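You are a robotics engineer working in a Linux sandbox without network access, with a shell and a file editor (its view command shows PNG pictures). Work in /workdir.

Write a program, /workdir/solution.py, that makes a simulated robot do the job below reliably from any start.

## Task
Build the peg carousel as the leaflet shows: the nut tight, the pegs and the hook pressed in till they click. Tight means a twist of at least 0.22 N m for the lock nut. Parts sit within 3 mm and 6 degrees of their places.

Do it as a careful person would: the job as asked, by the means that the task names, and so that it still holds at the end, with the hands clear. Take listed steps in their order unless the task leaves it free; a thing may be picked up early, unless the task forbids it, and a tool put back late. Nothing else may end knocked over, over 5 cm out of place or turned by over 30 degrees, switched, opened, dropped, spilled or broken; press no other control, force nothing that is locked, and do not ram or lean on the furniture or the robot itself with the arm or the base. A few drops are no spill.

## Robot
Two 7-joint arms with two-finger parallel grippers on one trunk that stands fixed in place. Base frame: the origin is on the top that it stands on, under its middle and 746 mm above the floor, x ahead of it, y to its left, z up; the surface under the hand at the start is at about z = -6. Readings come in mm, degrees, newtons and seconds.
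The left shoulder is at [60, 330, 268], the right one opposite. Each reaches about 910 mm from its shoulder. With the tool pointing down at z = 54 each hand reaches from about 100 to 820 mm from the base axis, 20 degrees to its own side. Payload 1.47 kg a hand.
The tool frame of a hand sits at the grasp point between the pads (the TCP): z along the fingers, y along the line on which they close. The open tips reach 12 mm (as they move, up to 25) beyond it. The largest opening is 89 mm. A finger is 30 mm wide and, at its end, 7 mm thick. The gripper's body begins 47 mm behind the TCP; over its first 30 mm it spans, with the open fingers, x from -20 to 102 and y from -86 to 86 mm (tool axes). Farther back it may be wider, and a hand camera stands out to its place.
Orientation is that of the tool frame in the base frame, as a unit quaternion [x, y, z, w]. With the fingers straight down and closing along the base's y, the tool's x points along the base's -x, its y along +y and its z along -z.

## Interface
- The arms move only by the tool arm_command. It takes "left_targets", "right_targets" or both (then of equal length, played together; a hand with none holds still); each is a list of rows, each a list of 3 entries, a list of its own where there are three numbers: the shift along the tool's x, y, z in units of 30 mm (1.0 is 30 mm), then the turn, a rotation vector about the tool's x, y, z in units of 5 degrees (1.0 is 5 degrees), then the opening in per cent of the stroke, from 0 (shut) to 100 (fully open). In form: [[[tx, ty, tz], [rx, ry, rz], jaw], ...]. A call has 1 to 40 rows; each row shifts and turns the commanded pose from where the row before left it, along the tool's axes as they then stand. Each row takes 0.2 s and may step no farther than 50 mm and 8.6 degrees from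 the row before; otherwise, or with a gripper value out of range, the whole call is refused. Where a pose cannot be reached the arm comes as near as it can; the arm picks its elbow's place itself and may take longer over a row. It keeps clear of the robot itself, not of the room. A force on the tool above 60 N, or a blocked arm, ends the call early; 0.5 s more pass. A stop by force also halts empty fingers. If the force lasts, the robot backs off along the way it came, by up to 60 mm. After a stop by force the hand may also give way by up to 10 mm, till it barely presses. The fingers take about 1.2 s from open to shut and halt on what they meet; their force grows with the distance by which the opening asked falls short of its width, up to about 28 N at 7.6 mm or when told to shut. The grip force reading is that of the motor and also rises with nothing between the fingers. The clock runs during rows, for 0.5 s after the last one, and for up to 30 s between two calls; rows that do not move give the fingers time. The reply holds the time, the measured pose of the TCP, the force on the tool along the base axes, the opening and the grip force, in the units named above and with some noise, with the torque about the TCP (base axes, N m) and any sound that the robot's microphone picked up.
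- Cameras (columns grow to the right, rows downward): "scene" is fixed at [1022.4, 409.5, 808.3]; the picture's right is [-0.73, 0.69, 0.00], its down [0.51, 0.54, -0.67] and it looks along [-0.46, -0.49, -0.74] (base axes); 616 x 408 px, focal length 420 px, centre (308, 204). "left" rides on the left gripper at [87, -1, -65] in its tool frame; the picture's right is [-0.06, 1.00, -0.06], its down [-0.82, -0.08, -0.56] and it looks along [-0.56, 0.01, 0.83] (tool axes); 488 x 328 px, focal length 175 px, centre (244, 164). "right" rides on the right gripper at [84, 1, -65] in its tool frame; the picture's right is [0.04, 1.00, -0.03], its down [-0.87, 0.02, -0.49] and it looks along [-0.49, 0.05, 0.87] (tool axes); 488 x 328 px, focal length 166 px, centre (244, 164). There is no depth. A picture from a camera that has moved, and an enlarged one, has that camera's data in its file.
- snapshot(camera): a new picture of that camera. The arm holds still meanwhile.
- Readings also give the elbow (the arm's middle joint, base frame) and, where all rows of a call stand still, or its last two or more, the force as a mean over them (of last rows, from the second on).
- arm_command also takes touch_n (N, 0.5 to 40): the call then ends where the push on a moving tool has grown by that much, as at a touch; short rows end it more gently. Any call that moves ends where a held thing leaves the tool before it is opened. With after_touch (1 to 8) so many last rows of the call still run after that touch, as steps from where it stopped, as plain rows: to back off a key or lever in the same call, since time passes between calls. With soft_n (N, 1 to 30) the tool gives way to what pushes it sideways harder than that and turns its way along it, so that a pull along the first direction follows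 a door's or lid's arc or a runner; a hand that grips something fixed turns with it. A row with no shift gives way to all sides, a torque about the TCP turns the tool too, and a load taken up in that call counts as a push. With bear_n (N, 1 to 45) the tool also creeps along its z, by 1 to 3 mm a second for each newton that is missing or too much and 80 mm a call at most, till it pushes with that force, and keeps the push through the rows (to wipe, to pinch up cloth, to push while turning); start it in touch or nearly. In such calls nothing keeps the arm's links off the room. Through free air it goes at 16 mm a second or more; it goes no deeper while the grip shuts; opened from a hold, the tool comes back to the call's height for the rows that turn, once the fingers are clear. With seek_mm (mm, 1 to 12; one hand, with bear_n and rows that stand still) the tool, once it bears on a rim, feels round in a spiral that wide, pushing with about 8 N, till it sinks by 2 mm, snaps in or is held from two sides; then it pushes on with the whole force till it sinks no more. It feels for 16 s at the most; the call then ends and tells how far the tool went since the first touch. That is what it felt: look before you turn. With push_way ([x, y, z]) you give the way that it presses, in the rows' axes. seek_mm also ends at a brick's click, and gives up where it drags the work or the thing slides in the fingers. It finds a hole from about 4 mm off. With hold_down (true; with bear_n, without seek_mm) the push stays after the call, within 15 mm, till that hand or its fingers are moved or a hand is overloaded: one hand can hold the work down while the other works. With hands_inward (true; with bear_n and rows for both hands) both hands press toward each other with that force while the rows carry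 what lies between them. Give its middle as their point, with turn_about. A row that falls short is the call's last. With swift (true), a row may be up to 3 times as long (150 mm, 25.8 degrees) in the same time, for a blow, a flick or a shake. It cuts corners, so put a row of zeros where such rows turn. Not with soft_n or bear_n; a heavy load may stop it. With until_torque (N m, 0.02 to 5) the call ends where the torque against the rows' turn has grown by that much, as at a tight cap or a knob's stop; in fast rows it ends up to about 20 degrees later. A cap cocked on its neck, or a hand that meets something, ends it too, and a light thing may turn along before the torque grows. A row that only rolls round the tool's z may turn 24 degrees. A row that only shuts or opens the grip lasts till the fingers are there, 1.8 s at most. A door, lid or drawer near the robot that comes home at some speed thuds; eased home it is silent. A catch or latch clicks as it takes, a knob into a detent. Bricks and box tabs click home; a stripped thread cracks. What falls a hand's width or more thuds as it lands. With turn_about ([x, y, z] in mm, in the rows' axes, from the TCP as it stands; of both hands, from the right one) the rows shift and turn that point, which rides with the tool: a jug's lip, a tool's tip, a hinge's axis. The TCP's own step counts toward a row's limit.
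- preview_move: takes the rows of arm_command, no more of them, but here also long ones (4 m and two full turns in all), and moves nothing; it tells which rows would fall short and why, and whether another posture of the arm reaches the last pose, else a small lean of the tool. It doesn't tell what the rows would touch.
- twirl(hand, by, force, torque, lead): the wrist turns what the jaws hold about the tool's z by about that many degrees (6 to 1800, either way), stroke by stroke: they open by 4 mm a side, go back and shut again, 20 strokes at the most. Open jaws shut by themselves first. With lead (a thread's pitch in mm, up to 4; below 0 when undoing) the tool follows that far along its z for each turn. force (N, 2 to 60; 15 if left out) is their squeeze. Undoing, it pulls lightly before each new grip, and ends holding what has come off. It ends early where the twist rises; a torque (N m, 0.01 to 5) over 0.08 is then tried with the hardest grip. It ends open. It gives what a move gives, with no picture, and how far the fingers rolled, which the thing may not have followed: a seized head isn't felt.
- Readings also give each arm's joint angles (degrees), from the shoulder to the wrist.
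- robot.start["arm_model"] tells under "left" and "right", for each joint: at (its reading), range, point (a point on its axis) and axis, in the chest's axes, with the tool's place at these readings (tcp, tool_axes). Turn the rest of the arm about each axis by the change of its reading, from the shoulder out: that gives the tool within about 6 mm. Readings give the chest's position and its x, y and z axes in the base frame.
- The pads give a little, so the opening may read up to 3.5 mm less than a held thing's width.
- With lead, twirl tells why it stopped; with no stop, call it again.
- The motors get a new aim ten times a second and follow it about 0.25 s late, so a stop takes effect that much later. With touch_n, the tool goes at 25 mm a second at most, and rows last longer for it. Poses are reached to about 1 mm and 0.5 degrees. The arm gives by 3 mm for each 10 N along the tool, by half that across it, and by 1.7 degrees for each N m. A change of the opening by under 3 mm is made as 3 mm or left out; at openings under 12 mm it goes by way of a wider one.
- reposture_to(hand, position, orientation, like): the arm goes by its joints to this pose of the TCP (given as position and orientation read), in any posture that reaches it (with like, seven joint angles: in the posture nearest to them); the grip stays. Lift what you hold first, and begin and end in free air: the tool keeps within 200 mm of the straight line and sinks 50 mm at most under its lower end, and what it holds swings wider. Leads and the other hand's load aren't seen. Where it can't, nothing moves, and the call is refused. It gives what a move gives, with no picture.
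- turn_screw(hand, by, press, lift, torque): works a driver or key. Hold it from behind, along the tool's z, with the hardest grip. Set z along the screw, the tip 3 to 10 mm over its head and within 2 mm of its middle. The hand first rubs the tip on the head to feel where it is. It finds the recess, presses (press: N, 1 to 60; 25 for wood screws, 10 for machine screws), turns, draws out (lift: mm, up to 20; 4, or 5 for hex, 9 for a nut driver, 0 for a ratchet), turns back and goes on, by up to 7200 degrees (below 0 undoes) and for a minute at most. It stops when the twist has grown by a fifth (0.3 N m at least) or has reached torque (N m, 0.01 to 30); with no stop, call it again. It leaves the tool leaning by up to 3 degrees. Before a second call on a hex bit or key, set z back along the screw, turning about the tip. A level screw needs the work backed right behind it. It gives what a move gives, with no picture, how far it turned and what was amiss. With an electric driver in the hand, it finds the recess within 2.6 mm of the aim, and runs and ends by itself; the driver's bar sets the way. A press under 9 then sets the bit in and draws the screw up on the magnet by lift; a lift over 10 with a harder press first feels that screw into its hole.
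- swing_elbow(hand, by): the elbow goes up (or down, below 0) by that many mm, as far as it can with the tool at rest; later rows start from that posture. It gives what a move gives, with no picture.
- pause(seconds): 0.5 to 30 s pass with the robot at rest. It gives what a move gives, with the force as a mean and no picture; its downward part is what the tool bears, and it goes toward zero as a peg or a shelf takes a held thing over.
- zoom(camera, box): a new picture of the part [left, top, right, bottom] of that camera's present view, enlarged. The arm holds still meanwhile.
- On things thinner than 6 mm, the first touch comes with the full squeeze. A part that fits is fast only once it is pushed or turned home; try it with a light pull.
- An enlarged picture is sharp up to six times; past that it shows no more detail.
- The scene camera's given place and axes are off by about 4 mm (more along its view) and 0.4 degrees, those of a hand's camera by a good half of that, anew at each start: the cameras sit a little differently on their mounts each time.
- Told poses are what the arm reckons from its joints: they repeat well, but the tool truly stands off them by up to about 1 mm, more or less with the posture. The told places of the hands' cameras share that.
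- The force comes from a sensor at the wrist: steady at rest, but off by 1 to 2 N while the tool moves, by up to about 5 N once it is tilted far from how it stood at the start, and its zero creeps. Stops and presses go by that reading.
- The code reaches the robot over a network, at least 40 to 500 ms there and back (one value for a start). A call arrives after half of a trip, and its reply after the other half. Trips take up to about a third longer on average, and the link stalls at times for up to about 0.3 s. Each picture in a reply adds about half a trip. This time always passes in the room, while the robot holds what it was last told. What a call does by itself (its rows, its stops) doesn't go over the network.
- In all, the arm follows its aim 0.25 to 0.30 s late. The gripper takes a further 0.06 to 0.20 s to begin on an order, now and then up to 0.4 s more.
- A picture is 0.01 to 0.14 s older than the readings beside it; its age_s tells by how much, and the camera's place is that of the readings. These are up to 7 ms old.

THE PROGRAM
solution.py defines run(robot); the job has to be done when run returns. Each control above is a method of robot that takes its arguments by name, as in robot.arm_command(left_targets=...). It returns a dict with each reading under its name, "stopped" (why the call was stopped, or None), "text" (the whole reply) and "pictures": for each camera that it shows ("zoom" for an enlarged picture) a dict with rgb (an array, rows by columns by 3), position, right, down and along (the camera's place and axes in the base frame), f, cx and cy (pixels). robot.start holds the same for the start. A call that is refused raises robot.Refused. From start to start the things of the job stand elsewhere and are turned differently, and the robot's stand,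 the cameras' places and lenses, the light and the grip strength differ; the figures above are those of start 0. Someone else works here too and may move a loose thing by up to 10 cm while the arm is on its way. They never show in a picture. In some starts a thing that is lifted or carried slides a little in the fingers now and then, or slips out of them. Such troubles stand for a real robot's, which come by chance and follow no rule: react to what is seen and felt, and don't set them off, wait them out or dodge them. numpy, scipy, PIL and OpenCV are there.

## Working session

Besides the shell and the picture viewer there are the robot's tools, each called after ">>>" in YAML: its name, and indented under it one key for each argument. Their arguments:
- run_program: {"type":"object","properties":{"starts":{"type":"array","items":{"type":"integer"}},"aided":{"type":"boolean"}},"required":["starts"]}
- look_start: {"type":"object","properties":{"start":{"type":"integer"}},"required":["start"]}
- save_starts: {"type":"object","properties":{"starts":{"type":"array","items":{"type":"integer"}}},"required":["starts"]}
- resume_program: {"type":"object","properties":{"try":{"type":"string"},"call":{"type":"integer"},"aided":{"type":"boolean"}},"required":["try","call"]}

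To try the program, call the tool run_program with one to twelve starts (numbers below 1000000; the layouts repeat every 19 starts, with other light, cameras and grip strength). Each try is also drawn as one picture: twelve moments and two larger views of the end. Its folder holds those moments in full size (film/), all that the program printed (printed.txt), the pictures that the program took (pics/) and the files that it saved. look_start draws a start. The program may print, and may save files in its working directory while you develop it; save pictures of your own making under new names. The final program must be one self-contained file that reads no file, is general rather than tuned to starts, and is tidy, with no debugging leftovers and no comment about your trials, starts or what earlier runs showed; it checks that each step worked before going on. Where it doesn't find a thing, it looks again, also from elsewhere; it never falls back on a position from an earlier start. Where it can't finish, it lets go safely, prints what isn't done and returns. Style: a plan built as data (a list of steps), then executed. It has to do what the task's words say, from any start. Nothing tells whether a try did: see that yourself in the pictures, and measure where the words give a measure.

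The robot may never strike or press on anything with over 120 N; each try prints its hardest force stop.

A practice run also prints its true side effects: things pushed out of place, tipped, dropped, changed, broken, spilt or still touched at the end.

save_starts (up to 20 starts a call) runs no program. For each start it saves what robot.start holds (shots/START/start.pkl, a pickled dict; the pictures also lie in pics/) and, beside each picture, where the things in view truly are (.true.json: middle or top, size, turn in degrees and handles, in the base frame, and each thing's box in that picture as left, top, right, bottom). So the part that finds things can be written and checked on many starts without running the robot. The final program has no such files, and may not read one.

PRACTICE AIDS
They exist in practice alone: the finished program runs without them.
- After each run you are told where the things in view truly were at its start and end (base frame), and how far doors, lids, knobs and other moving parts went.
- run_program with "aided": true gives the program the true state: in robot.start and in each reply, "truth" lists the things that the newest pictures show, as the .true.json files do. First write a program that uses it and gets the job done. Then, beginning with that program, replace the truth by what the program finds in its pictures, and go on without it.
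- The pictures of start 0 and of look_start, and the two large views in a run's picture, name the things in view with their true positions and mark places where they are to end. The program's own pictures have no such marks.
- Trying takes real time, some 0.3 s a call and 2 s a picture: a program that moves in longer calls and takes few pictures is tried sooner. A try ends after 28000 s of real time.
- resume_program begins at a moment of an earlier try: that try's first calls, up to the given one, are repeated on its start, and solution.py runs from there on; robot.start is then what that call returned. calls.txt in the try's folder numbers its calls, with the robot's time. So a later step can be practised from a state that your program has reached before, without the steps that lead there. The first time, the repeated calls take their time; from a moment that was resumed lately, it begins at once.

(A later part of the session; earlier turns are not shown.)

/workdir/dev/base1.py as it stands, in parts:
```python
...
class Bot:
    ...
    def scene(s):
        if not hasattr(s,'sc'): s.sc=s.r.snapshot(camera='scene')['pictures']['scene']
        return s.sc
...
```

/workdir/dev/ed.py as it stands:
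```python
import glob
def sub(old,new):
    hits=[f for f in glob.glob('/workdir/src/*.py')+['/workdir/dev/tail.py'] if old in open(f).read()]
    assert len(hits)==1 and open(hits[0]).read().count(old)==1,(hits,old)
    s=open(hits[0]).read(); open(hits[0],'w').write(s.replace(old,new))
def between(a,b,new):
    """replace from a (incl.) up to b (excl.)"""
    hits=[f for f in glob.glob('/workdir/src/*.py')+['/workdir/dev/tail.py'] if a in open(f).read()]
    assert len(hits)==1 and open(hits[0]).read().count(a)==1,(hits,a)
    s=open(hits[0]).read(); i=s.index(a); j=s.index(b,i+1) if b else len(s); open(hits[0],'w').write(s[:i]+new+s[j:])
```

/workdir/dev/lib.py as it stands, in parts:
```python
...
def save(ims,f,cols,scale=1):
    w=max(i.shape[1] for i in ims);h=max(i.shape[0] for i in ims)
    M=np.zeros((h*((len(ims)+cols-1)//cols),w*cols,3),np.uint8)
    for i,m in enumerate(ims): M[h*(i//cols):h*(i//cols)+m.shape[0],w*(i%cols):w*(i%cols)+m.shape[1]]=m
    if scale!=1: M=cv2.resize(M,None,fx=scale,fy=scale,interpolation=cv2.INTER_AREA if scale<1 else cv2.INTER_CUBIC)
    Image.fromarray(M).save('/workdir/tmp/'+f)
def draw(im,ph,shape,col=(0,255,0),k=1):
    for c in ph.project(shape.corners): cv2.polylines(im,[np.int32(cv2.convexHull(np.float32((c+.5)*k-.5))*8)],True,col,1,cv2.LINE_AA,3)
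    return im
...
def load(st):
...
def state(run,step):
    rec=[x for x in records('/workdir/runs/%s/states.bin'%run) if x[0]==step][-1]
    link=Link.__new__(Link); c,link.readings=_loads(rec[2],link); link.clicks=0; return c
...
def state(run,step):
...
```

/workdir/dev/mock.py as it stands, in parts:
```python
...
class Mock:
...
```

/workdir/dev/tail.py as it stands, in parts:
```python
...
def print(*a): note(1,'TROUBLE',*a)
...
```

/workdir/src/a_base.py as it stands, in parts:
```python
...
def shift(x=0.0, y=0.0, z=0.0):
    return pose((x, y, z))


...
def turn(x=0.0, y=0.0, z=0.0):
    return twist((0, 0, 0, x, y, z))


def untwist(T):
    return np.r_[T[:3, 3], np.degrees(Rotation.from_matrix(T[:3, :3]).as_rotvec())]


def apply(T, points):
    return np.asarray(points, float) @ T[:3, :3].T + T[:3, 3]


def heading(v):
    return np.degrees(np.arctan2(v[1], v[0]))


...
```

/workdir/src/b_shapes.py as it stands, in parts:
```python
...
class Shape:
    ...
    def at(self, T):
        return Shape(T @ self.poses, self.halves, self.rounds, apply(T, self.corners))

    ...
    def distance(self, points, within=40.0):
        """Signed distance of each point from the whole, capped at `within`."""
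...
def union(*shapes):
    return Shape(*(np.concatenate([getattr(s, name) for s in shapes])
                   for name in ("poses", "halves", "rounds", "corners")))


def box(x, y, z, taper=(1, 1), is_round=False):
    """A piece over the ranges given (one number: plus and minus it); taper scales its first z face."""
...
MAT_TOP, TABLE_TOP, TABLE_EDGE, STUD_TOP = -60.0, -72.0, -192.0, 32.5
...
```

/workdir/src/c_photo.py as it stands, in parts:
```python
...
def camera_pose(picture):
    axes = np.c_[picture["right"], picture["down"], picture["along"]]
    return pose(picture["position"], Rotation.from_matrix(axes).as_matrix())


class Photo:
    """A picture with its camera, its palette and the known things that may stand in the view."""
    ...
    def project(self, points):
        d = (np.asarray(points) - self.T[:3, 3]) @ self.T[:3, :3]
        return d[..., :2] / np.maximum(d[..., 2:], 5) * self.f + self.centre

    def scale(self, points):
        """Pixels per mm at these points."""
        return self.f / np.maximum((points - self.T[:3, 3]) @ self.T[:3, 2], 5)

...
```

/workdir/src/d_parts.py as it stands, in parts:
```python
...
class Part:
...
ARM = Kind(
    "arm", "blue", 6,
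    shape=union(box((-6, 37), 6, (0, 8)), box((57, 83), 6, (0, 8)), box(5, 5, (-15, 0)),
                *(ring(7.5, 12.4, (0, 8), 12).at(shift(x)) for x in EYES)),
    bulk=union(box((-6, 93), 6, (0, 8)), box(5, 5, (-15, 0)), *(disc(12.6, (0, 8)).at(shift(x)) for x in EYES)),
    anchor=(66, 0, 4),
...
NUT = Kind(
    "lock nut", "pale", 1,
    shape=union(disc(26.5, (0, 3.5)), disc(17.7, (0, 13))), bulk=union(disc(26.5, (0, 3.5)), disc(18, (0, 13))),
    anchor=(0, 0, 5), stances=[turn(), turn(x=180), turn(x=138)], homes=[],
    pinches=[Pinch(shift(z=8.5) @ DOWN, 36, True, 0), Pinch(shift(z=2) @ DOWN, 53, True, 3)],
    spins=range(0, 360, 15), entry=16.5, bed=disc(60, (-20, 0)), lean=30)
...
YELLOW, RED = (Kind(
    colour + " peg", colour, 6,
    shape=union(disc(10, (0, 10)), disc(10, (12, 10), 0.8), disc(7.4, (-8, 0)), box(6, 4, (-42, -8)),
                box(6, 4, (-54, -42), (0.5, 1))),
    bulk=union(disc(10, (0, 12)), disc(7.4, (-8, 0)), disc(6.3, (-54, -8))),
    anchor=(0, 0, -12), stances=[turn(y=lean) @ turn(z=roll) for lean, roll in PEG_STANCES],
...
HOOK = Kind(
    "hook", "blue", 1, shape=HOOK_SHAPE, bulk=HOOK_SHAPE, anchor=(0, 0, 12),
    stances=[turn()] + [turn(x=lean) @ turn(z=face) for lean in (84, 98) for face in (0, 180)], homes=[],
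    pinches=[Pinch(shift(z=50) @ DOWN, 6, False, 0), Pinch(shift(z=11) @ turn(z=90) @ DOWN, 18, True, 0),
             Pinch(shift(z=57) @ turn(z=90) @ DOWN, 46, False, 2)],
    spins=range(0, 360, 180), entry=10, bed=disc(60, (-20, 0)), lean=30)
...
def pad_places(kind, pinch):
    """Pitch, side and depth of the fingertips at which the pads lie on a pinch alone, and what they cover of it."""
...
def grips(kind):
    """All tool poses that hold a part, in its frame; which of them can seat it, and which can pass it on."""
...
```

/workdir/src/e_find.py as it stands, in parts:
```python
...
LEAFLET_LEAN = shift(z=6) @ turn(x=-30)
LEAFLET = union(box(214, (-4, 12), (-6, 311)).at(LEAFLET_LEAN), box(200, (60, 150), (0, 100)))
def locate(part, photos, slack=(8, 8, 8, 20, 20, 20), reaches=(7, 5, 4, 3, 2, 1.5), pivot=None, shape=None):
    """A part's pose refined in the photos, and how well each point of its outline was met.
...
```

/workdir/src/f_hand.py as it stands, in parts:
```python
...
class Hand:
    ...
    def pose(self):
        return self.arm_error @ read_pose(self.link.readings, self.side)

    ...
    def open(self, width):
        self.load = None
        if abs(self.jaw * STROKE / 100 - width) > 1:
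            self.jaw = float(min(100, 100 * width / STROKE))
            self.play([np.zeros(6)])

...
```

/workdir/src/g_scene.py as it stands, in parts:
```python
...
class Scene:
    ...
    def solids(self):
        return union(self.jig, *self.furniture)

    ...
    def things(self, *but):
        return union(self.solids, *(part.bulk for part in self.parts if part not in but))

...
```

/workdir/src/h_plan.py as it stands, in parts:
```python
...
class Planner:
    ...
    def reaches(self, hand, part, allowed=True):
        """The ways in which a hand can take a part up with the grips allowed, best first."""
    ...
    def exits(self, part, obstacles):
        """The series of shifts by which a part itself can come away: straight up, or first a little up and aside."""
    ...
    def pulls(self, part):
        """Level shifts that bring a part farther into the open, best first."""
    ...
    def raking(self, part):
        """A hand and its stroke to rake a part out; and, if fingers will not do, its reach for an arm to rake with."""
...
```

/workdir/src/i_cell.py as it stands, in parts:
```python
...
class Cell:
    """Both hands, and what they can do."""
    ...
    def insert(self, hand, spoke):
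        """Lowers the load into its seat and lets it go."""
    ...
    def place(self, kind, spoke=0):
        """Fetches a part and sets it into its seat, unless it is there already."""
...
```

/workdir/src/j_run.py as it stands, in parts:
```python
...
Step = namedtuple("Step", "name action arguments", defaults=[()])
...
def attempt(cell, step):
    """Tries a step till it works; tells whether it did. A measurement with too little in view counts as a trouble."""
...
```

```bash
cd /workdir; ls runs/033_start151 runs/033_start151/film; ls runs/033_start151/pics | wc -l; ls runs/033_start151/pics | tail -100 | tr '\n' ' '; tail -120 runs/033_start151/calls.txt | cut -c1-150 | head -70; cat tmp/mm.py
```

```text
runs/033_start151:
calls.txt
film
film.png
pics
printed.txt
solution.py

runs/033_start151/film:
00_0s.png
01_42s.png
02_111s.png
03_156s.png
04_243s.png
05_340s.png
06_529s.png
07_730s.png
08_904s.png
09_1059s.png
10_1313s.png
11_1513s.png
464
725_zoom.json 725_zoom.png 728_zoom.json 728_zoom.png 738_zoom.json 738_zoom.png 739_zoom.json 739_zoom.png 746_zoom.json 746_zoom.png 747_zoom.json 747_zoom.png 750_zoom.json 750_zoom.png 752_zoom.json 752_zoom.png 754_zoom.json 754_zoom.png 756_zoom.json 756_zoom.png 774_zoom.json 774_zoom.png 776_zoom.json 776_zoom.png 778_zoom.json 778_zoom.png 780_zoom.json 780_zoom.png 782_zoom.json 782_zoom.png 784_zoom.json 784_zoom.png 786_zoom.json 786_zoom.png 789_zoom.json 789_zoom.png 791_zoom.json 791_zoom.png 793_zoom.json 793_zoom.png 795_zoom.json 795_zoom.png 797_zoom.json 797_zoom.png 799_zoom.json 799_zoom.png 801_zoom.json 801_zoom.png 804_zoom.json 804_zoom.png 806_zoom.json 806_zoom.png 808_zoom.json 808_zoom.png 810_zoom.json 810_zoom.png 812_zoom.json 812_zoom.png 814_zoom.json 814_zoom.png 816_zoom.json 816_zoom.png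 819_zoom.json 819_zoom.png 821_zoom.json 821_zoom.png 823_zoom.json 823_zoom.png 825_zoom.json 825_zoom.png 827_zoom.json 827_zoom.png 829_zoom.json 829_zoom.png 831_zoom.json 831_zoom.png 833_zoom.json 833_zoom.png 835_zoom.json 835_zoom.png 838_zoom.json 838_zoom.png 839_zoom.json 839_zoom.png 840_zoom.json 840_zoom.png 841_zoom.json 841_zoom.png 842_zoom.json 842_zoom.png 843_zoom.json 843_zoom.png 845_zoom.json 845_zoom.png 846_zoom.json 846_zoom.png 847_zoom.json 847_zoom.png 848_zoom.json 848_zoom.png 669 1093.9 s zoom
670 1094.1 s zoom
671 1097.7 s reposture_to
672 1098.9 s arm_command
673 1099.0 s zoom
674 1102.7 s arm_command
675 1103.6 s arm_command
676 1104.5 s arm_command
677 1105.5 s arm_command
678 1107.0 s arm_command
679 1110.5 s arm_command
680 1112.8 s reposture_to
681 1115.1 s arm_command
682 1115.2 s zoom
683 1115.5 s zoom
684 1117.4 s arm_command
685 1120.5 s arm_command
686 1122.3 s arm_command
687 1123.8 s arm_command
688 1127.9 s arm_command
689 1128.8 s arm_command
690 1129.0 s zoom
691 1129.3 s zoom
692 1132.1 s arm_command
693 1135.4 s reposture_to
694 1135.6 s zoom
695 1140.2 s reposture_to
696 1140.4 s zoom
697 1161.9 s reposture_to
698 1162.1 s zoom
699 1165.8 s reposture_to
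700 1166.0 s zoom
701 1171.3 s reposture_to
702 1173.4 s arm_command
703 1174.6 s arm_command
704 1175.5 s arm_command
705 1176.4 s arm_command
706 1177.3 s arm_command
707 1179.5 s arm_command
708 1183.4 s arm_command
709 1184.3 s arm_command
710 1185.3 s arm_command
711 1186.2 s arm_command
712 1188.3 s arm_command
713 1192.2 s arm_command
714 1193.3 s arm_command
715 1195.5 s arm_command
716 1198.6 s reposture_to
717 1198.8 s zoom
718 1201.9 s reposture_to
719 1202.1 s zoom
720 1204.3 s reposture_to
721 1204.5 s zoom
722 1207.3 s reposture_to
723 1207.5 s zoom
724 1215.3 s reposture_to
725 1215.5 s zoom
726 1219.6 s reposture_to
727 1219.8 s zoom
728 1234.0 s reposture_to
729 1234.2 s zoom
730 1237.8 s reposture_to
731 1238.0 s zoom
732 1255.0 s reposture_to
733 1255.1 s zoom
734 1259.8 s reposture_to
735 1259.9 s zoom
736 1275.9 s reposture_to
737 1276.1 s zoom
738 1280.2 s reposture_to
import sys
from PIL import Image
out=sys.argv[1]; n=int(sys.argv[2]); fs=sys.argv[3:]
ims=[Image.open(f).convert('RGB') for f in fs]
w=max(i.width for i in ims);h=max(i.height for i in ims)
M=Image.new('RGB',(w*n,h*((len(ims)+n-1)//n)))
for i,m in enumerate(ims): M.paste(m,(w*(i%n),h*(i//n)))
M.save(out)
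```

```bash
cd /workdir/runs/033_start151/pics && python /workdir/tmp/mm.py /workdir/tmp/a.png 3 754_zoom.png 756_zoom.png 774_zoom.png 776_zoom.png 782_zoom.png 784_zoom.png
```

```text
(no output)
```

View /workdir/tmp/a.png

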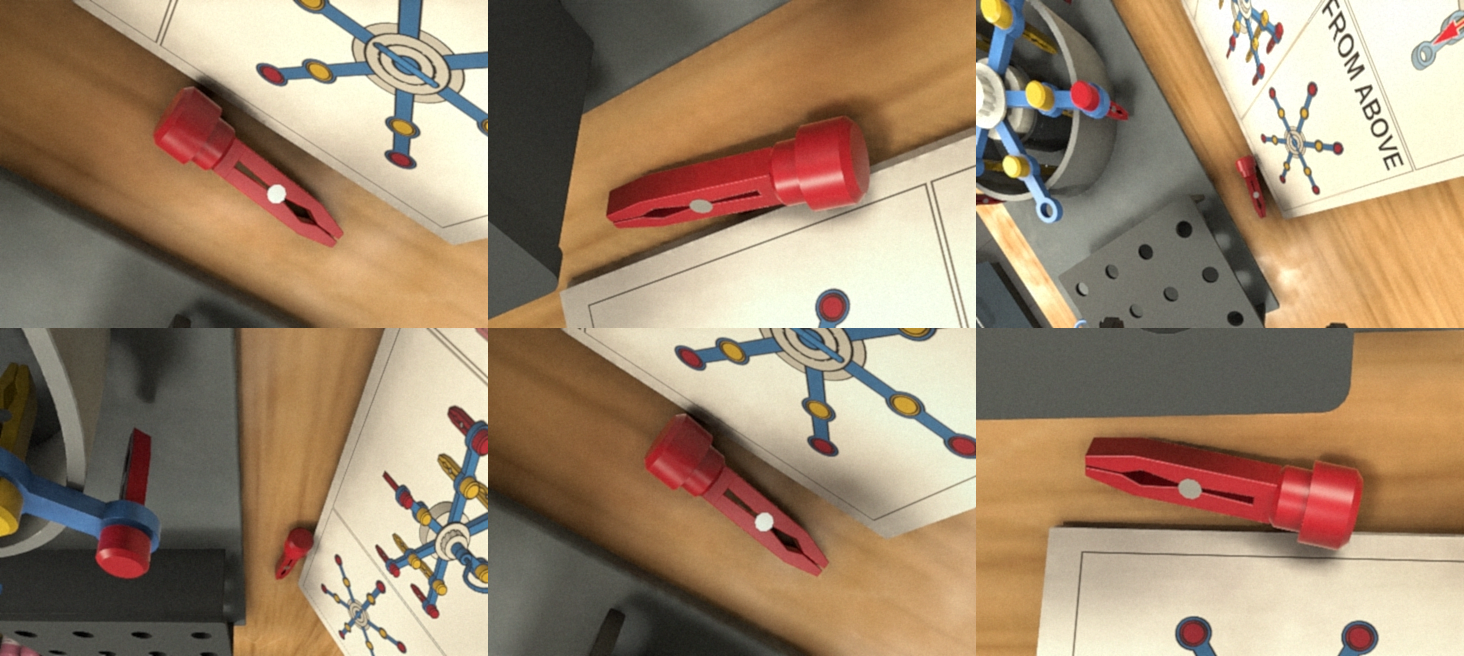

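```bash
cd /workdir && sed -n 118,171p src/b_shapes.py; cat src/d_parts.py
```

```text
JIG = union(
    ring(89, 95, (MAT_TOP, 0), 20), disc(40, (MAT_TOP, -8)), disc(36, (-8, 0)),
    disc(8, (0, 7.5)), disc(4, (0, 20)), disc(3, (0, STUD_TOP)),
    box((-308, -284), 120, (MAT_TOP, -42)), box((-208, -198), 120, (MAT_TOP, -42)),
    box((174, 322), (-54, 124), (-8, 0)), box((174, 180), (-54, 124), (MAT_TOP, 0)),
    box((316, 322), (-54, 124), (MAT_TOP, 0)), disc(3, (MAT_TOP, -48)).at(shift(272, -112)))

# The arm, as balls of radius LIMB: from a joint, so far along one joint's axis and so far outward along another's.
LIMB = 50
LIMBS = np.array([(1, 2, far, 1, out) for far, out in ((0, -82), (45, -82), (92, -80), (100, -35),
                                                       (130, 0), (190, 0), (260, -10))]
                 + [(3, 3, 0, 3, out) for out in (-15, 72)]
                 + [(5, 4, far, 3, out) for far, out in ((-265, 72), (-265, 0), (-200, 0), (-140, 0))]
                 + [(5, 4, far, 5, out) for far, out in ((-70, 35), (0, 35), (0, -10))] + [(6, 6, -115, 6, 0)])

# The gripper, in the tool's frame.
STROKE = 88.8
PALM = union(box((-21, 28), 51, (-100, -47)), box(37, 51, (-155, -100)), box((-56, -32), 17, (-120, -82)),
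             box((74, 112), 18, (-100, -64)), box((28, 84), 18, (-124, -90)), box(40, (-40, 52), (-190, -155)),
             disc(50, (-300, -190)))
PALM_POINTS = np.r_[PALM[:5].skin(18), PALM[5:].skin(40)]


def tip(width):
    """How far the fingertips reach beyond the TCP at this opening."""
    return np.sqrt(54.7 ** 2 - (35 - (88.9 - width) / 2) ** 2) - 30


def on_tiptoe(tilt, width):
    """The tool's pose when it leans about its closing line, with the lowest edge of the fingertips at the origin."""
    return DOWN @ turn(y=tilt) @ shift(16 * np.sign(tilt), 0, -tip(width))


def fingers(width):
    finger = union(box(16, (0, 6.5), (-40, 0)), box(9, (6.5, 13.5), (-40, -9)), box(14, (0, 18), (-60, -39)),
                   box(8, (18, 30), (-62, -46)), box(8, (30, 52 - 0.12 * width), (-72, -57)))
    return both_sides(finger.at(shift(0, width / 2, tip(width))))


@lru_cache(None)
def hand_points(width):
    """Points on the fingers and on the rest of the gripper."""
    ends = both_sides(box(16, (0, 6.5), (-4, 0)).at(shift(0, width / 2, tip(width))))
    return np.r_[fingers(width).skin(9), ends.skin(4)], PALM_POINTS


@lru_cache(None)
def hand_outposts(width):
    """A few of the gripper's points, for a quick first test."""
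    finger = [(x, y, 0) for x in (-16, -5, 5, 16) for y in (0, 6.5)] + [(0, 45, -60)]
    finger += [(side * x, y, z) for side in (-1, 1) for x, y, z in ((9, 13.5, -9), (16, 3, -40), (14, 18, -42),
                                                                    (14, 9, -54), (14, 9, -60))]
    finger = np.array(finger) + (0, width / 2, tip(width))
    return np.r_[finger, finger * (1, -1, 1), [(-21, 0, -47), (28, 0, -47), (-56, 0, -82), (112, 0, -64)]]


# ---------------------------------------------------------------- the parts

EYES = (47.2, 93.0)
OPENINGS, RELEASE = (16, 8), 8   # how much wider than a part the fingers open
THREAD_START, NUT_HOME, HOOK_HOME, LEAD = 16.0, 8.0, 22.5, 1.25

# A pair of faces to pinch: the frame's y is the closing line. A round one has the part's z as its axis.
Pinch = namedtuple("Pinch", "frame width is_round cost")
Grips = namedtuple("Grips", "tools pinches costs groups seats passes")


@dataclass(eq=False)
class Kind:
    """What is known of a kind of part, in its own frame (z up when it is built in)."""

    name: str
    colour: str
    count: int
    shape: Shape
    bulk: Shape      # a simpler shape that holds it
    anchor: tuple    # a point well inside it
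    stances: list    # the ways it may lie, apart from its heading
    homes: list      # its places in a rack
    pinches: list    # the first is the one to seat it by
    spins: range     # the turns about its z that give the same assembly
    entry: float     # how far above its seat it first meets the carousel
    bed: Shape       # what it sits on there
    lean: float      # how far the tool may lean while it seats it

    def __post_init__(self):
        self.skin = self.shape.skin(5)
        self.middle = (self.skin.min(0) + self.skin.max(0)) / 2
        self.is_round = len(self.spins) > 6
        self.proof = 0.5 if self.colour == "yellow" else 0.6   # the share of its outline that must show
        self.top = self.shape[self.shape.bounds[1][:, 2] > 1]


@dataclass(eq=False)
class Part:
    kind: Kind
    T: np.ndarray
    pinch: Pinch = None
    racked: bool = False
    clicked: bool = False
    misses: int = 0

    @property
    def bulk(self):
        return self.kind.bulk.at(self.T)

    @property
    def skin(self):
        return apply(self.T, self.kind.skin)

    @property
    def middle(self):
        return apply(self.T, self.kind.middle)


ARM = Kind(
    "arm", "blue", 6,
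    shape=union(box((-6, 37), 6, (0, 8)), box((57, 83), 6, (0, 8)), box(5, 5, (-15, 0)),
                *(ring(7.5, 12.4, (0, 8), 12).at(shift(x)) for x in EYES)),
    bulk=union(box((-6, 93), 6, (0, 8)), box(5, 5, (-15, 0)), *(disc(12.6, (0, 8)).at(shift(x)) for x in EYES)),
    anchor=(66, 0, 4),
    stances=[turn(y=pitch) @ turn(x=roll) for roll in (0, 90, 180, 270) for pitch in (-14, 0, 14)],
    homes=[shift(-296.3, y, -41.7) for y in (-105, -63, -21, 21, 63, 105)],
    pinches=[Pinch(shift(16, 0, 4) @ DOWN, 12, False, 0),
             Pinch(shift(EYES[1], 0, 4) @ DOWN, 25, True, 0.5),
             Pinch(shift(EYES[0], 0, 4) @ DOWN, 25, True, 3),
             Pinch(shift(88, 0, 4) @ turn(x=90), 8, False, 0)],
    spins=range(1), entry=15, lean=30,
    bed=union(JIG, *(box((18, 130), 7, (0, 8)).at(turn(z=yaw)) for yaw in (-60, 60))).at(shift(-SOCKET_RADIUS)))
NUT = Kind(
    "lock nut", "pale", 1,
    shape=union(disc(26.5, (0, 3.5)), disc(17.7, (0, 13))), bulk=union(disc(26.5, (0, 3.5)), disc(18, (0, 13))),
    anchor=(0, 0, 5), stances=[turn(), turn(x=180), turn(x=138)], homes=[],
    pinches=[Pinch(shift(z=8.5) @ DOWN, 36, True, 0), Pinch(shift(z=2) @ DOWN, 53, True, 3)],
    spins=range(0, 360, 15), entry=16.5, bed=disc(60, (-20, 0)), lean=30)
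PEG_STANCES = ((76, 10), (76, 80), (94, 10), (94, 80), (45, 45), (0, 0))
YELLOW, RED = (Kind(
    colour + " peg", colour, 6,
    shape=union(disc(10, (0, 10)), disc(10, (12, 10), 0.8), disc(7.4, (-8, 0)), box(6, 4, (-42, -8)),
                box(6, 4, (-54, -42), (0.5, 1))),
    bulk=union(disc(10, (0, 12)), disc(7.4, (-8, 0)), disc(6.3, (-54, -8))),
    anchor=(0, 0, -12), stances=[turn(y=lean) @ turn(z=roll) for lean, roll in PEG_STANCES],
    homes=[shift(x, y) for y in (-34, 104, 12, 58) for x in (200, 248, 296)],
    pinches=[Pinch(shift(z=5) @ DOWN, 20, True, 0), Pinch(shift(z=-30) @ DOWN, 8, True, 0),
             Pinch(shift(z=-21) @ turn(x=90), 66, False, 2)],
    spins=range(0, 360, 15), entry=54, bed=disc(14, (-20, 0)), lean=45) for colour in ("yellow", "red"))
HOOK_SHAPE = union(disc(9, (0, 22.5)), wire(3, [(0, 22), (0, 29)] + [(20.5 * np.cos(a), 57 + 20.5 * np.sin(a))
                                                                    for a in np.radians(np.linspace(212, -12, 11))]))
HOOK = Kind(
    "hook", "blue", 1, shape=HOOK_SHAPE, bulk=HOOK_SHAPE, anchor=(0, 0, 12),
    stances=[turn()] + [turn(x=lean) @ turn(z=face) for lean in (84, 98) for face in (0, 180)], homes=[],
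    pinches=[Pinch(shift(z=50) @ DOWN, 6, False, 0), Pinch(shift(z=11) @ turn(z=90) @ DOWN, 18, True, 0),
             Pinch(shift(z=57) @ turn(z=90) @ DOWN, 46, False, 2)],
    spins=range(0, 360, 180), entry=10, bed=disc(60, (-20, 0)), lean=30)
KINDS = (ARM, NUT, YELLOW, RED, HOOK)


def pad_places(kind, pinch):
    """Pitch, side and depth of the fingertips at which the pads lie on a pinch alone, and what they cover of it."""
    plane = lattice(range(-22, 23), [pinch.width / 2 - 0.5], range(-32, 33))
    faces = plane[kind.shape.distance(apply(pinch.frame, plane)) < 0]
    whole = apply(inv(pinch.frame), kind.shape.skin(2))
    for pitch in range(0, 360, 15):
        (face_x, _, face_z), (x, y, z) = (apply(turn(y=-pitch), points).T for points in (faces, whole))
        wide = np.abs(y) > pinch.width / 2 + 0.8
        for side, depth in product(range(-20, 21, 4), (-14, -8, -4, -1.5, 0, 1.3, 2.6, 4, 6, 8, 11, 14)):
            on = (np.abs(face_x - side) < 14.5) & (face_z < depth - 0.5) & (face_z > depth - 39)
            if on.sum() < 13 or (wide & (np.abs(x - side) < 18) & (z < depth + 1.5)).any() or z.min() < depth - 62:
                continue
            if not pinch.is_round or min(faces[on, 0].max(), -faces[on, 0].min()) >= 2:
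                yield pitch, side, depth, on.sum(), abs(face_x[on].mean() - side) + 0.4 * (depth - face_z[on].mean())


@lru_cache(None)
def grips(kind):
    """All tool poses that hold a part, in its frame; which of them can seat it, and which can pass it on."""
    out, first = [], kind.pinches[0]
    wanted = box(16, first.width / 2 + 15, (-70, 3)).at(first.frame)
    for index, pinch in enumerate(kind.pinches):
        places, outposts = list(pad_places(kind, pinch)), hand_outposts(pinch.width)
        plenty = min(170, max(place[3] for place in places))
        for (pitch, side, depth, area, off), flip in product(places, (0, 1)):
            tool = pinch.frame @ turn(y=pitch) @ shift(side, 0, depth - tip(pinch.width)) @ turn(z=180 * flip)
            seats = (index == 0 and abs(wrap(pitch)) <= kind.lean and area > 0.5 * plenty
                     and kind.bed.clearance(tool, np.r_[outposts, hand_outposts(pinch.width + RELEASE)])[0] > 1.2)
            passes = wanted.clearance(tool, outposts)[0] > 3
            if area > 0.3 * plenty:
                cost = pinch.cost + 4 * nearness(area, plenty) + 0.05 * off
                out.append((tool, index, cost, 1000 * index + pitch + flip, seats, passes))
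    return Grips(*(np.array(column) for column in zip(*out)))


def levelled(T, pinch):
    """The pose into which level pads turn a part that lies askew."""
    frame = T @ pinch.frame
    if abs(frame[2, 1]) > 0.65:
        return T
    pitch = 15 * round(heading((frame[2, 2], -frame[2, 0])) / 15)
    return pose(frame[:3, 3]) @ turn(z=heading(frame[:, 1]) - 90) @ turn(y=pitch) @ inv(pinch.frame)


def squared(held, pinch):
    """A part's pose in the tool's frame, set as the shut pads make it lie."""
    frame = held @ pinch.frame
    line = frame[:3, 1] * np.sign(frame[1, 1])
    if pinch.is_round:
        line = np.array([0, 1, 0]) - held[1, 2] * held[:3, 2]
    spin = Rotation.align_vectors([(0, 1, 0)], [line])[0].as_matrix()
    return pose(frame[:3, 3] * (1, 0, 1), spin @ frame[:3, :3]) @ inv(pinch.frame)
```

```bash
cd /workdir && grep -n "LEAFLET" src/*.py | head -5 | cut -c1-200; grep -n "^LEAFLET =" -A2 src/*.py; cat src/g_scene.py | sed -n 1,75p; sed -n 1,45p dev/mock.py | cut -c1-220
```

```text
src/e_find.py:5:LEAFLET_LEAN = shift(z=6) @ turn(x=-30)
src/e_find.py:6:LEAFLET = union(box(214, (-4, 12), (-6, 311)).at(LEAFLET_LEAN), box(200, (60, 150), (0, 100)))
src/e_find.py:57:        points = apply(LEAFLET_LEAN, probes) @ places[:, :3, :3].transpose(0, 2, 1) + places[:, None, :3, 3]
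src/e_find.py:59:    outline = partial(silhouette, box(210, (0, 3), (0, 297)).at(LEAFLET_LEAN), 8)
src/e_find.py:60:    return LEAFLET.at(fit_edges(outline, [photo.layers("white") for photo in photos], places[score.argmax()], photos,
src/e_find.py:6:LEAFLET = union(box(214, (-4, 12), (-6, 311)).at(LEAFLET_LEAN), box(200, (60, 150), (0, 100)))
src/e_find.py-7-
src/e_find.py-8-


# ---------------------------------------------------------------- what is where

NUDGES = np.array([shift(x, y) @ turn(z=yaw) for x, y, yaw
                   in sorted(lattice(range(-20, 21, 2), range(-20, 21, 2), range(-27, 28, 3)), key=norm)])


class Scene:
    """The board and the things round it, the loose parts, and the parts built in by (kind, spoke)."""

    def __init__(self, board, furniture):
        self.board = self.hub = board
        self.jig, self.furniture = union(GROUND, JIG).at(board), furniture
        self.loose, self.built = [], {}

    @property
    def solids(self):
        return union(self.jig, *self.furniture)

    @property
    def parts(self):
        return self.loose + list(self.built.values())

    @property
    def arms(self):
        return {spoke: part for (kind, spoke), part in self.built.items() if kind is ARM}

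    @property
    def hub_corners(self):
        return apply(self.hub, lattice((-25, 25), (-25, 25), [0]))

    def things(self, *but):
        return union(self.solids, *(part.bulk for part in self.parts if part not in but))

    def seat(self, kind, spoke):
        """The pose in which a part is let go on the carousel."""
        if kind is ARM:
            return self.hub @ turn(z=60 * spoke) @ shift(SOCKET_RADIUS)
        if kind in (NUT, HOOK):
            return self.hub @ shift(z=THREAD_START if kind is NUT else HOOK_HOME)
        return self.arms[spoke].T @ shift(EYES[kind is RED], 0, 8)

    def askew(self, spoke):
        """How far an arm's outer eye lies beside its place."""
        return abs(apply(inv(self.seat(ARM, spoke)) @ self.arms[spoke].T, (EYES[1], 0, 0))[1])

    def refit(self, part, photos, **options):
        """A part's pose in these photos, or None if they show that it is not near where it was."""
        kind, others = part.kind, self.things(part)
        photos = [photo.behind(others) for photo in photos]
        fits = [locate(Part(kind, part.T @ turn(z=spin)), photos, **options)
                for spin in (range(0, 180, 30) if kind in (YELLOW, RED) else [0])]
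        T, met = max(fits, key=lambda fit: fit[1].mean())
        note(2, 'refit', kind.name, met.mean(), len(met), untwist(inv(part.T) @ T), keep=(kind, part.T, T, photos))
        if len(met) < 30:
            return part.T
        if kind.is_round:
            T = T @ turn(z=heading((inv(T) @ part.T)[:, 0]))
        return T if met.mean() > kind.proof - 0.1 else None

    def confirm(self, part, photos, **options):
        """Tells whether a loose part is near where it was, and follows it; if it is not, it is struck off."""
        if part.racked:
            options = {"slack": (2, 2, 0.05, 0.05, 0.05, 3), "pivot": pose(part.middle), "shape": part.kind.top}
        T = self.refit(part, photos, **options)
        if T is None or (part.racked and norm(apply(T, part.kind.middle) - part.middle) > 5):
            self.loose.remove(part)
            return False
        part.T = T
        return True

    def spot_carousel(self, photos):
        """The hub's rough pose, by the colours at points on its top, off its top and on the arms."""
        def around(*spots):
"""kinematic mock: perception always agrees, no contacts"""
import lib
from lib import *
class Mock:
    class Refused(Exception): pass
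    def __init__(s,c): s.c=c; s.n=0; c.link.robot=s
    def out(s,**k): s.n+=1; return dict(s.c.link.readings,**{'stopped':None,'heard':None,**k})
    def hand(s,side): return s.c.hands[side=='right']
    def set(s,h,T,Q=None):
        if Q is None:
            Q=h.chain.follow(h.joints,[T])[0]
        s.c.link.readings.update({h.side+'_position':T[:3,3],h.side+'_orientation':Rotation.from_matrix(T[:3,:3]).as_quat(),h.side+'_joint angles':np.degrees(Q)})
    def arm_command(s,left_targets=None,right_targets=None,**k):
        h=s.c.hands[left_targets is None]; T=read_pose(s.c.link.readings,h.side); rows=left_targets or right_targets
        assert len(rows)<=40
        for t,r,j in rows: T=T@twist(np.r_[np.array(t)*30,np.array(r)*5]); assert 0<=j<=100
        s.set(h,T); w=h.side+'_gripper_width'
        if j>0: s.c.link.readings[w]=j*.888
        elif not h.load: s.c.link.readings[w]=getattr(h,'want',0)
        return s.out(heard='snap' if k.get('touch_n',0)>20 else None)
    def reposture_to(s,hand,position,orientation,like):
        s.set(s.hand(hand),pose(position,Rotation.from_quat(orientation).as_matrix()),np.radians(like)); return s.out()
    def pause(s,**k): return s.out()
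_g=Hand.grasp
def grasp(self,part,pinch,*a): self.want=pinch.width; _g(self,part,pinch,*a); self.want=0
Hand.grasp=grasp
Hand.photograph=lambda self,*a,**k: self.view(self.pose)
Scene.refit=lambda self,part,*a,**k: part.T
Scene.inspect=lambda *a: None
Cell.survey=lambda *a: None
_r=Cell.rake
def rake(self,part,hand,way,reach):
    _p=Cell.put_down; Cell.put_down=lambda *a: None
    try: _r(self,part,hand,way,reach)
    finally: Cell.put_down=_p
    d=(way[4]-way[3])[:3,3]; part.T=pose(d*(1-5/norm(d)))@part.T
Cell.rake=rake
def tighten(self): self.planner.screwing(); self.scene.built[NUT,0].T=self.scene.hub@shift(z=NUT_HOME); self.stand_clear()
PLAN[:]=[Step(p.name,tighten) if p.action is Cell.tighten else p for p in PLAN]
def latest(st,step=3):
    rs=[r for r in sorted(glob.glob('/workdir/runs/*_start*/states.bin')) if int(r.split('_start')[1].split('/')[0])%19==st and any(x[0]==step for x in records(r))]
    return rs[-1].split('/')[-2] if rs else None
if __name__=='__main__':
  for a in sys.argv[1:] or map(str,range(19)):
    run=a if '_' in a else latest(int(a))
```

```bash
cd /workdir && cat > tmp/lf1.py <<'E'
import sys,json; sys.path.insert(0,'dev')
from lib import *
c=state('031_start132',29); B=c.scene.board; f=c.scene.furniture[0]
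L=f.poses[0]@inv(LEAFLET.poses[0]); print('leaflet in board',untwist(inv(B)@L))
def ph(n):
    j=json.load(open('runs/033_start151/pics/%d_zoom.json'%n)); 
    if n==754: print(j)
    return Photo(np.array(Image.open('runs/033_start151/pics/%d_zoom.png'%n).convert('RGB')),j['f'],(j['cx'],j['cy']),camera_pose(j))
obs={754:(456,243),756:(561-488,290),782:(887-488,537-328),784:(1049-976,528-328),774:(1283-976,218),776:(299,583-328)}
P={n:ph(n) for n in obs}
def tri(obs):
    r=least_squares(lambda x:np.concatenate([(P[n].project(x)-u)/P[n].scale(x) for n,u in obs.items()]),[350,190,10]); print(r.fun.round(1)); return r.x
x=tri(obs); print(x,apply(inv(B),x),apply(inv(L),x),apply(inv(L@LEAFLET_LEAN),x))
x=tri({754:(276,193),756:(700-488,206),782:(764-488,521-328),784:(1189-976,489-328),774:(1256-976,195)}); print('pin',x,apply(inv(B),x),apply(inv(L),x))
save([draw(p.rgb.copy(),p,f[:1]) for p in P.values()],'a.png',3)
E
export OMP_NUM_THREADS=1 OPENBLAS_NUM_THREADS=1; python tmp/lf1.py
```

```text
leaflet in board [ 32.42 192.   -72.     0.     0.    -2.44]
{'position': [324.0, 97.3, 213.7], 'right': [-0.4923, 0.8694, -0.0409], 'down': [0.7697, 0.4568, 0.4459], 'along': [0.4064, 0.188, -0.8941], 'f': 677.5, 'cx': 208.9, 'cy': 340.2, 'age_s': 0.035}
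[-0.5  1.1  1.4 -0.   0.1  1.3  2.2  0.   2.   1.9 -0.  -0.2]
[350.44 193.09   2.76] [241.96 183.67 -69.41] [209.7    0.61   2.59] [209.7    2.23  -2.65]
[13.   6.  -9.3  0.5 -4.8 -4.9  9.3 -1.7 -0.9 -6.5]
pin [363.19 149.1    2.12] [197.73 171.75 -70.05] [166.02 -13.19   1.95]
```

```bash
cd /workdir && cat > tmp/lf2.py <<'E'
import sys,json; sys.path.insert(0,'dev')
from lib import *
c=state('031_start132',29); B=c.scene.board; sc=c.scene
def ph(n):
    j=json.load(open('runs/033_start151/pics/%d_zoom.json'%n)); 
    return Photo(np.array(Image.open('runs/033_start151/pics/%d_zoom.png'%n).convert('RGB')),j['f'],(j['cx'],j['cy']),camera_pose(j),c.hands[0].white,c.hands[0].wood)
sc.loose=[p for p in sc.loose if p.kind is not RED]
out=[]
for ns,mid in (((754,756),(363,128,7)),((782,784),(364,149,7))):
    photos=[ph(n) for n in ns]
    p=Part(RED,pose(mid)@turn(z=-97)@turn(y=80)@shift(z=21))
    for k in range(2):
        fits=[locate(Part(RED,p.T@turn(z=s)),photos) for s in range(0,180,30)]; T,m=max(fits,key=lambda f:f[1].mean()); p.T=T
    print(m.mean(),p.middle,(inv(B)@p.T).round(2)); out.append(inv(B)@p.T)
    sc.loose.append(p); 
    print('gap to leaflet',sc.furniture[0].distance(p.skin).min(),'z',apply(inv(B),p.skin)[:,2].min())
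    for h in c.hands:
        for k in range(3): 
            r=next(c.planner.reaches(h,p,grips(RED).pinches==k),None); print(h.side,k,r and r.cost)
    print('exits',len(c.planner.exits(p,sc.things(p))))
    sc.loose.remove(p)
pickle.dump(out,open('tmp/peg151.pkl','wb'))
E
export OMP_NUM_THREADS=1 OPENBLAS_NUM_THREADS=1; python tmp/lf2.py
```

```text
0.8578137657911749 [363.46 128.31   4.41] [[  0.14  -0.13  -0.98 156.33]
 [  0.98  -0.11   0.15 175.12]
 [ -0.13  -0.99   0.11 -65.4 ]
 [  0.     0.     0.     1.  ]]
gap to leaflet -3.3515381511135534 z -76.2174317786284
left 0 None
left 1 None
left 2 None
right 0 None
right 1 None
right 2 None
exits 38
0.8925685637829092 [363.59 149.37   3.47] [[ -0.16   0.14  -0.98 177.48]
 [ -0.98   0.12   0.18 175.11]
 [  0.14   0.98   0.11 -66.36]
 [  0.     0.     0.     1.  ]]
gap to leaflet -4.895421858299792 z -77.19726694100073
left 0 None
left 1 None
left 2 None
right 0 None
right 1 None
right 2 None
exits 37
```

```bash
cd /workdir && cat > tmp/lf3.py <<'E'
import sys,json; sys.path.insert(0,'dev')
from lib import *
c=state('031_start132',29); B=c.scene.board; sc=c.scene
sc.loose=[p for p in sc.loose if p.kind is not RED]
L=sc.furniture[0].poses[0]@inv(LEAFLET.poses[0])
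t=grips(RED); print([(k,(t.pinches==k).sum()) for k in range(3)])
for m in (-4,-2,0,2):
  sc.furniture[0]=union(box(214,(m,12),(-6,311)).at(LEAFLET_LEAN), box(200, (60, 150), (0, 100))).at(L)
  for T in pickle.load(open('tmp/peg151.pkl','rb')):
    p=Part(RED,B@shift(z=4.2)@T); sc.loose.append(p); h=c.hands[0]
    rs=[next(c.planner.reaches(h,p,grips(RED).pinches==k),None) for k in range(3)]
    print(m,'gap %.1f'%sc.furniture[0].distance(p.skin).min(),[r and round(r.cost,1) for r in rs],[ (B[:3,:3].T@q).round()[:2].tolist() for q in c.planner.pulls(p)], c.planner.raking(p) is not None)
    sc.loose.remove(p)
P=list(pad_places(RED,RED.pinches[2])); print(len(P),sorted({(p[0]) for p in P}),[p[:4] for p in P if p[0]==0])
print(RED.pinches[2].frame)
E
export OMP_NUM_THREADS=1 OPENBLAS_NUM_THREADS=1; python tmp/lf3.py
```

```text
[(0, np.int64(2412)), (1, np.int64(2388)), (2, np.int64(4204))]
-4 gap -2.0 [None, None, None] [[-30.0, -18.0], [30.0, -18.0], [-48.0, -28.0], [48.0, -28.0], [-35.0, 0.0], [-18.0, -30.0], [-55.0, 0.0], [-80.0, 0.0], [18.0, -30.0], [35.0, 0.0]] False
-4 gap -3.5 [None, None, None] [[-30.0, -18.0], [30.0, -18.0], [-48.0, -28.0], [48.0, -28.0], [-35.0, 0.0], [-55.0, 0.0], [35.0, 0.0], [-80.0, 0.0], [18.0, -30.0], [-18.0, -30.0]] False
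-2 gap -0.0 [None, None, np.float64(5.4)] [[-30.0, -18.0], [30.0, -18.0], [-48.0, -28.0], [48.0, -28.0], [-35.0, 0.0], [-55.0, 0.0], [35.0, 0.0], [-18.0, -30.0], [-80.0, 0.0], [55.0, -0.0]] True
-2 gap -1.5 [None, None, np.float64(7.4)] [[-30.0, -18.0], [30.0, -18.0], [48.0, -28.0], [-48.0, -28.0], [-35.0, 0.0], [-55.0, 0.0], [-80.0, 0.0], [35.0, 0.0], [80.0, -0.0], [18.0, -30.0]] False
0 gap 2.0 [None, None, np.float64(4.6)] [[-30.0, -18.0], [30.0, -18.0], [-48.0, -28.0], [48.0, -28.0], [-35.0, 0.0], [-55.0, 0.0], [35.0, 0.0], [-80.0, 0.0], [55.0, -0.0], [-18.0, -30.0]] True
0 gap 0.5 [None, None, np.float64(5.9)] [[-30.0, -18.0], [30.0, -18.0], [48.0, -28.0], [-35.0, 0.0], [-48.0, -28.0], [35.0, 0.0], [-55.0, 0.0], [55.0, -0.0], [80.0, -0.0], [-80.0, 0.0]] True
2 gap 4.0 [None, None, np.float64(3.8)] [[-30.0, -18.0], [30.0, -18.0], [-48.0, -28.0], [-35.0, 0.0], [48.0, -28.0], [-55.0, 0.0], [35.0, 0.0], [-80.0, 0.0], [55.0, -0.0], [80.0, -0.0]] True
2 gap 2.5 [None, None, np.float64(5.6)] [[-30.0, -18.0], [30.0, -18.0], [-35.0, 0.0], [48.0, -28.0], [35.0, 0.0], [80.0, -0.0], [-48.0, -28.0], [-55.0, 0.0], [55.0, -0.0], [-80.0, 0.0]] True
2592 [0, 15, 30, 45, 60, 75, 90, 105, 120, 135, 150, 165, 180, 195, 210, 225, 240, 255, 270, 285, 300, 315, 330, 345] [(0, -20, -1.5, np.int64(15)), (0, -20, 0, np.int64(23)), (0, -20, 1.3, np.int64(27)), (0, -20, 2.6, np.int64(35)), (0, -20, 4, np.int64(39)), (0, -20, 6, np.int64(46)), (0, -20, 8, np.int64(51)), (0, -20, 11, np.int64(52)), (0, -20, 14, np.int64(52)), (0, -16, -4, np.int64(26)), (0, -16, -1.5, np.int64(42)), (0, -16, 0, np.int64(58)), (0, -16, 1.3, np.int64(66)), (0, -16, 2.6, np.int64(82)), (0, -16, 4, np.int64(90)), (0, -16, 6, np.int64(105)), (0, -16, 8, np.int64(118)), (0, -16, 11, np.int64(126)), (0, -16, 14, np.int64(126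)), (0, -12, -4, np.int64(46)), (0, -12, -1.5, np.int64(70)), (0, -12, 0, np.int64(94)), (0, -12, 1.3, np.int64(106)), (0, -12, 2.6, np.int64(130)), (0, -12, 4, np.int64(142)), (0, -12, 6, np.int64(165)), (0, -12, 8, np.int64(186)), (0, -12, 11, np.int64(203)), (0, -12, 14, np.int64(203)), (0, -8, -4, np.int64(63)), (0, -8, -1.5, np.int64(95)), (0, -8, 0, np.int64(127)), (0, -8, 1.3, np.int64(143)), (0, -8, 2.6, np.int64(175)), (0, -8, 4, np.int64(191)), (0, -8, 6, np.int64(222)), (0, -8, 8, np.int64(251)), (0, -8, 11, np.int64(274)), (0, -8, 14, np.int64(274)), (0, -4, -4, np.int64(67)), (0, -4, -1.5, np.int64(105)), (0, -4, 0, np.int64(143)), (0, -4, 1.3, np.int64(162)), (0, -4, 2.6, np.int64(200)), (0, -4, 4, np.int64(219)), (0, -4, 6, np.int64(255)), (0, -4, 8, np.int64(287)), (0, -4, 11, np.int64(310)), (0, -4, 14, np.int64(310)), (0, 0, -4, np.int64(67)), (0, 0, -1.5, np.int64(105)), (0, 0, 0, np.int64(143)), (0, 0, 1.3, np.int64(162)), (0, 0, 2.6, np.int64(200)), (0, 0, 4, np.int64(219)), (0, 0, 6, np.int64(255)), (0, 0, 8, np.int64(287)), (0, 0, 11, np.int64(310)), (0, 0, 14, np.int64(310)), (0, 4, -4, np.int64(67)), (0, 4, -1.5, np.int64(105)), (0, 4, 0, np.int64(143)), (0, 4, 1.3, np.int64(162)), (0, 4, 2.6, np.int64(200)), (0, 4, 4, np.int64(219)), (0, 4, 6, np.int64(255)), (0, 4, 8, np.int64(287)), (0, 4, 11, np.int64(310)), (0, 4, 14, np.int64(310)), (0, 8, -4, np.int64(63)), (0, 8, -1.5, np.int64(95)), (0, 8, 0, np.int64(127)), (0, 8, 1.3, np.int64(143)), (0, 8, 2.6, np.int64(175)), (0, 8, 4, np.int64(191)), (0, 8, 6, np.int64(222)), (0, 8, 8, np.int64(251)), (0, 8, 11, np.int64(274)), (0, 8, 14, np.int64(274)), (0, 12, -4, np.int64(46)), (0, 12, -1.5, np.int64(70)), (0, 12, 0, np.int64(94)), (0, 12, 1.3, np.int64(106)), (0, 12, 2.6, np.int64(130)), (0, 12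, 4, np.int64(142)), (0, 12, 6, np.int64(165)), (0, 12, 8, np.int64(186)), (0, 12, 11, np.int64(203)), (0, 12, 14, np.int64(203)), (0, 16, -4, np.int64(26)), (0, 16, -1.5, np.int64(42)), (0, 16, 0, np.int64(58)), (0, 16, 1.3, np.int64(66)), (0, 16, 2.6, np.int64(82)), (0, 16, 4, np.int64(90)), (0, 16, 6, np.int64(105)), (0, 16, 8, np.int64(118)), (0, 16, 11, np.int64(126)), (0, 16, 14, np.int64(126)), (0, 20, -1.5, np.int64(15)), (0, 20, 0, np.int64(23)), (0, 20, 1.3, np.int64(27)), (0, 20, 2.6, np.int64(35)), (0, 20, 4, np.int64(39)), (0, 20, 6, np.int64(46)), (0, 20, 8, np.int64(51)), (0, 20, 11, np.int64(52)), (0, 20, 14, np.int64(52))]
[[  1.   0.   0.   0.]
 [  0.   0.  -1.   0.]
 [  0.   1.   0. -21.]
 [  0.   0.   0.   1.]]
```

```bash
cd /workdir && cat > tmp/e2.py <<'E'
import sys; sys.path.insert(0,'dev')
from ed import *
sub("LEAFLET = union(box(214, (-4, 12), (-6, 311)).at(LEAFLET_LEAN), box(200, (60, 150), (0, 100)))",
"""LEAFLET = union(union(box(214, (-4, 12), (45, 311)), box(211, (1, 12), (-6, 45))).at(LEAFLET_LEAN),
                box(200, (60, 150), (0, 100)))""")
E
python tmp/e2.py
cat > dev/stress.py <<'E'
"""random rest poses against edges -> mock place(); usage: stress.py KIND seed count"""
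import mock,lib
from mock import *
OLD=box(214,(-4,12),(-6,311)).at(LEAFLET_LEAN)
def prepared(run,step):
    c=state(run,step); f=c.scene.furniture[0]
    if len(f.poses)==2: c.scene.furniture[0]=LEAFLET.at(f.poses[0]@inv(OLD.poses[0]))
    return c
RUNS=[r.split('/')[-1] for r in sorted(glob.glob('/workdir/runs/029_*')+glob.glob('/workdir/runs/031_*'))]
def sample_case(name,seed):
    rng=np.random.default_rng(seed); run=RUNS[rng.integers(len(RUNS))]
    kind,step,args,xs={'peg':(RED,29,(RED,0),(-120,420)),'hook':(HOOK,35,(HOOK,),(-120,420)),'arm':(ARM,8,(ARM,0),(-400,120)),'nut':(NUT,10,(NUT,),(-400,400))}[name]
    c=prepared(run,step); sc=c.scene; B=sc.board; sc.loose=[p for p in sc.loose if p.kind is not kind]
    while True:
        st={'peg':turn(y=83.7)@turn(z=90*rng.integers(2)),'hook':turn(x=95)@turn(z=180*rng.integers(2)),'nut':turn(),
            'arm':[turn(y=8),turn(x=180),turn(y=-4)@turn(x=90)][rng.integers(3)]}[name]
        T=shift(rng.uniform(*xs),rng.uniform(-175,240))@turn(z=rng.uniform(0,360) if rng.random()<.5 else 90*rng.integers(4)+rng.normal(0,6))@st
        for floor in (TABLE_TOP,MAT_TOP):
            U=B@shift(z=floor-apply(T,kind.skin)[:,2].min())@T; sk=apply(U,kind.skin)
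            if sc.things().distance(sk).min()>-.3: break
        else: continue
        q=apply(inv(B),sk); m=q.mean(0)
        if floor==MAT_TOP and (abs(m[0])>315 or abs(m[1])>120): continue
        if norm(m[:2])<95 or (174<m[0]<322 and -54<m[1]<124): continue
        if apply(inv(sc.furniture[0].poses[0]@inv(LEAFLET.poses[0])),sk.mean(0))[1]>0 and abs(m[0])<330: continue
        if sc.solids[1+(floor==MAT_TOP):].distance(sk).min()<4: break
    p=Part(kind,U); sc.loose.append(p); c.expected=len(sc.parts)
    return run,c,p,Step('x',Cell.place,args)
if __name__=='__main__':
    name=sys.argv[1]; seeds=eval(sys.argv[2]); lib.ATTEMPTS=8
    for seed in seeds:
        run,c,p,step=sample_case(name,seed); Mock(c); B=c.scene.board; m=apply(inv(B),p.middle).round(); ax=(inv(B)@p.T)[:,0 if name=='arm' else 2]
        out=[]; t0=time.time()
        def pr(t):
            out.append(' '.join(t.split()[-4:]))
            if sum('get at' in o or 'at the' in o for o in out)>1: raise StopIteration
        lib.print=pr
        try: ok=attempt(c,step)
        except StopIteration: ok=False
        print(name,seed,run[9:],m,round(heading(ax)),'ok' if ok else 'FAIL','%.0fs'%(time.time()-t0),'|'.join(out),flush=True)
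E
export OMP_NUM_THREADS=1 OPENBLAS_NUM_THREADS=1; timeout 570 python dev/stress.py peg 'range(120)' > tmp/st_peg.out 2>&1; grep -c " ok " tmp/st_peg.out; grep -v " ok " tmp/st_peg.out | cut -c1-200
```

```text
44
peg 10 134 [ 98. -40. -50.] 51 FAIL 36s at the red peg|at the red peg
peg 15 137 [-105.   39.  -50.] -95 FAIL 66s at the red peg|at the red peg
peg 26 136 [-64.  88. -50.] -170 FAIL 68s at the red peg|at the red peg
peg 28 132 [-68. 110. -52.] 106 FAIL 129s at the red peg|at the red peg
peg 39 138 [  8. 105. -50.] -3 FAIL 32s at the red peg|at the red peg
```

```bash
cd /workdir && export OMP_NUM_THREADS=1 OPENBLAS_NUM_THREADS=1; (python dev/stress.py hook 'range(70)' > tmp/st_hook.out 2>&1; python dev/stress.py arm 'range(70)' > tmp/st_arm.out 2>&1; python dev/stress.py nut 'range(50)' > tmp/st_nut.out 2>&1; python dev/stress.py peg 'range(49,150)' > tmp/st_peg2.out 2>&1); for k in hook arm nut peg2; do grep -c " ok " tmp/st_$k.out; grep -v " ok " tmp/st_$k.out | cut -c1-160; done
```

```text
Still running in the background as job /tmp/bash_jobs.1000/85b22ad7f3e7 (pid 14317).
```

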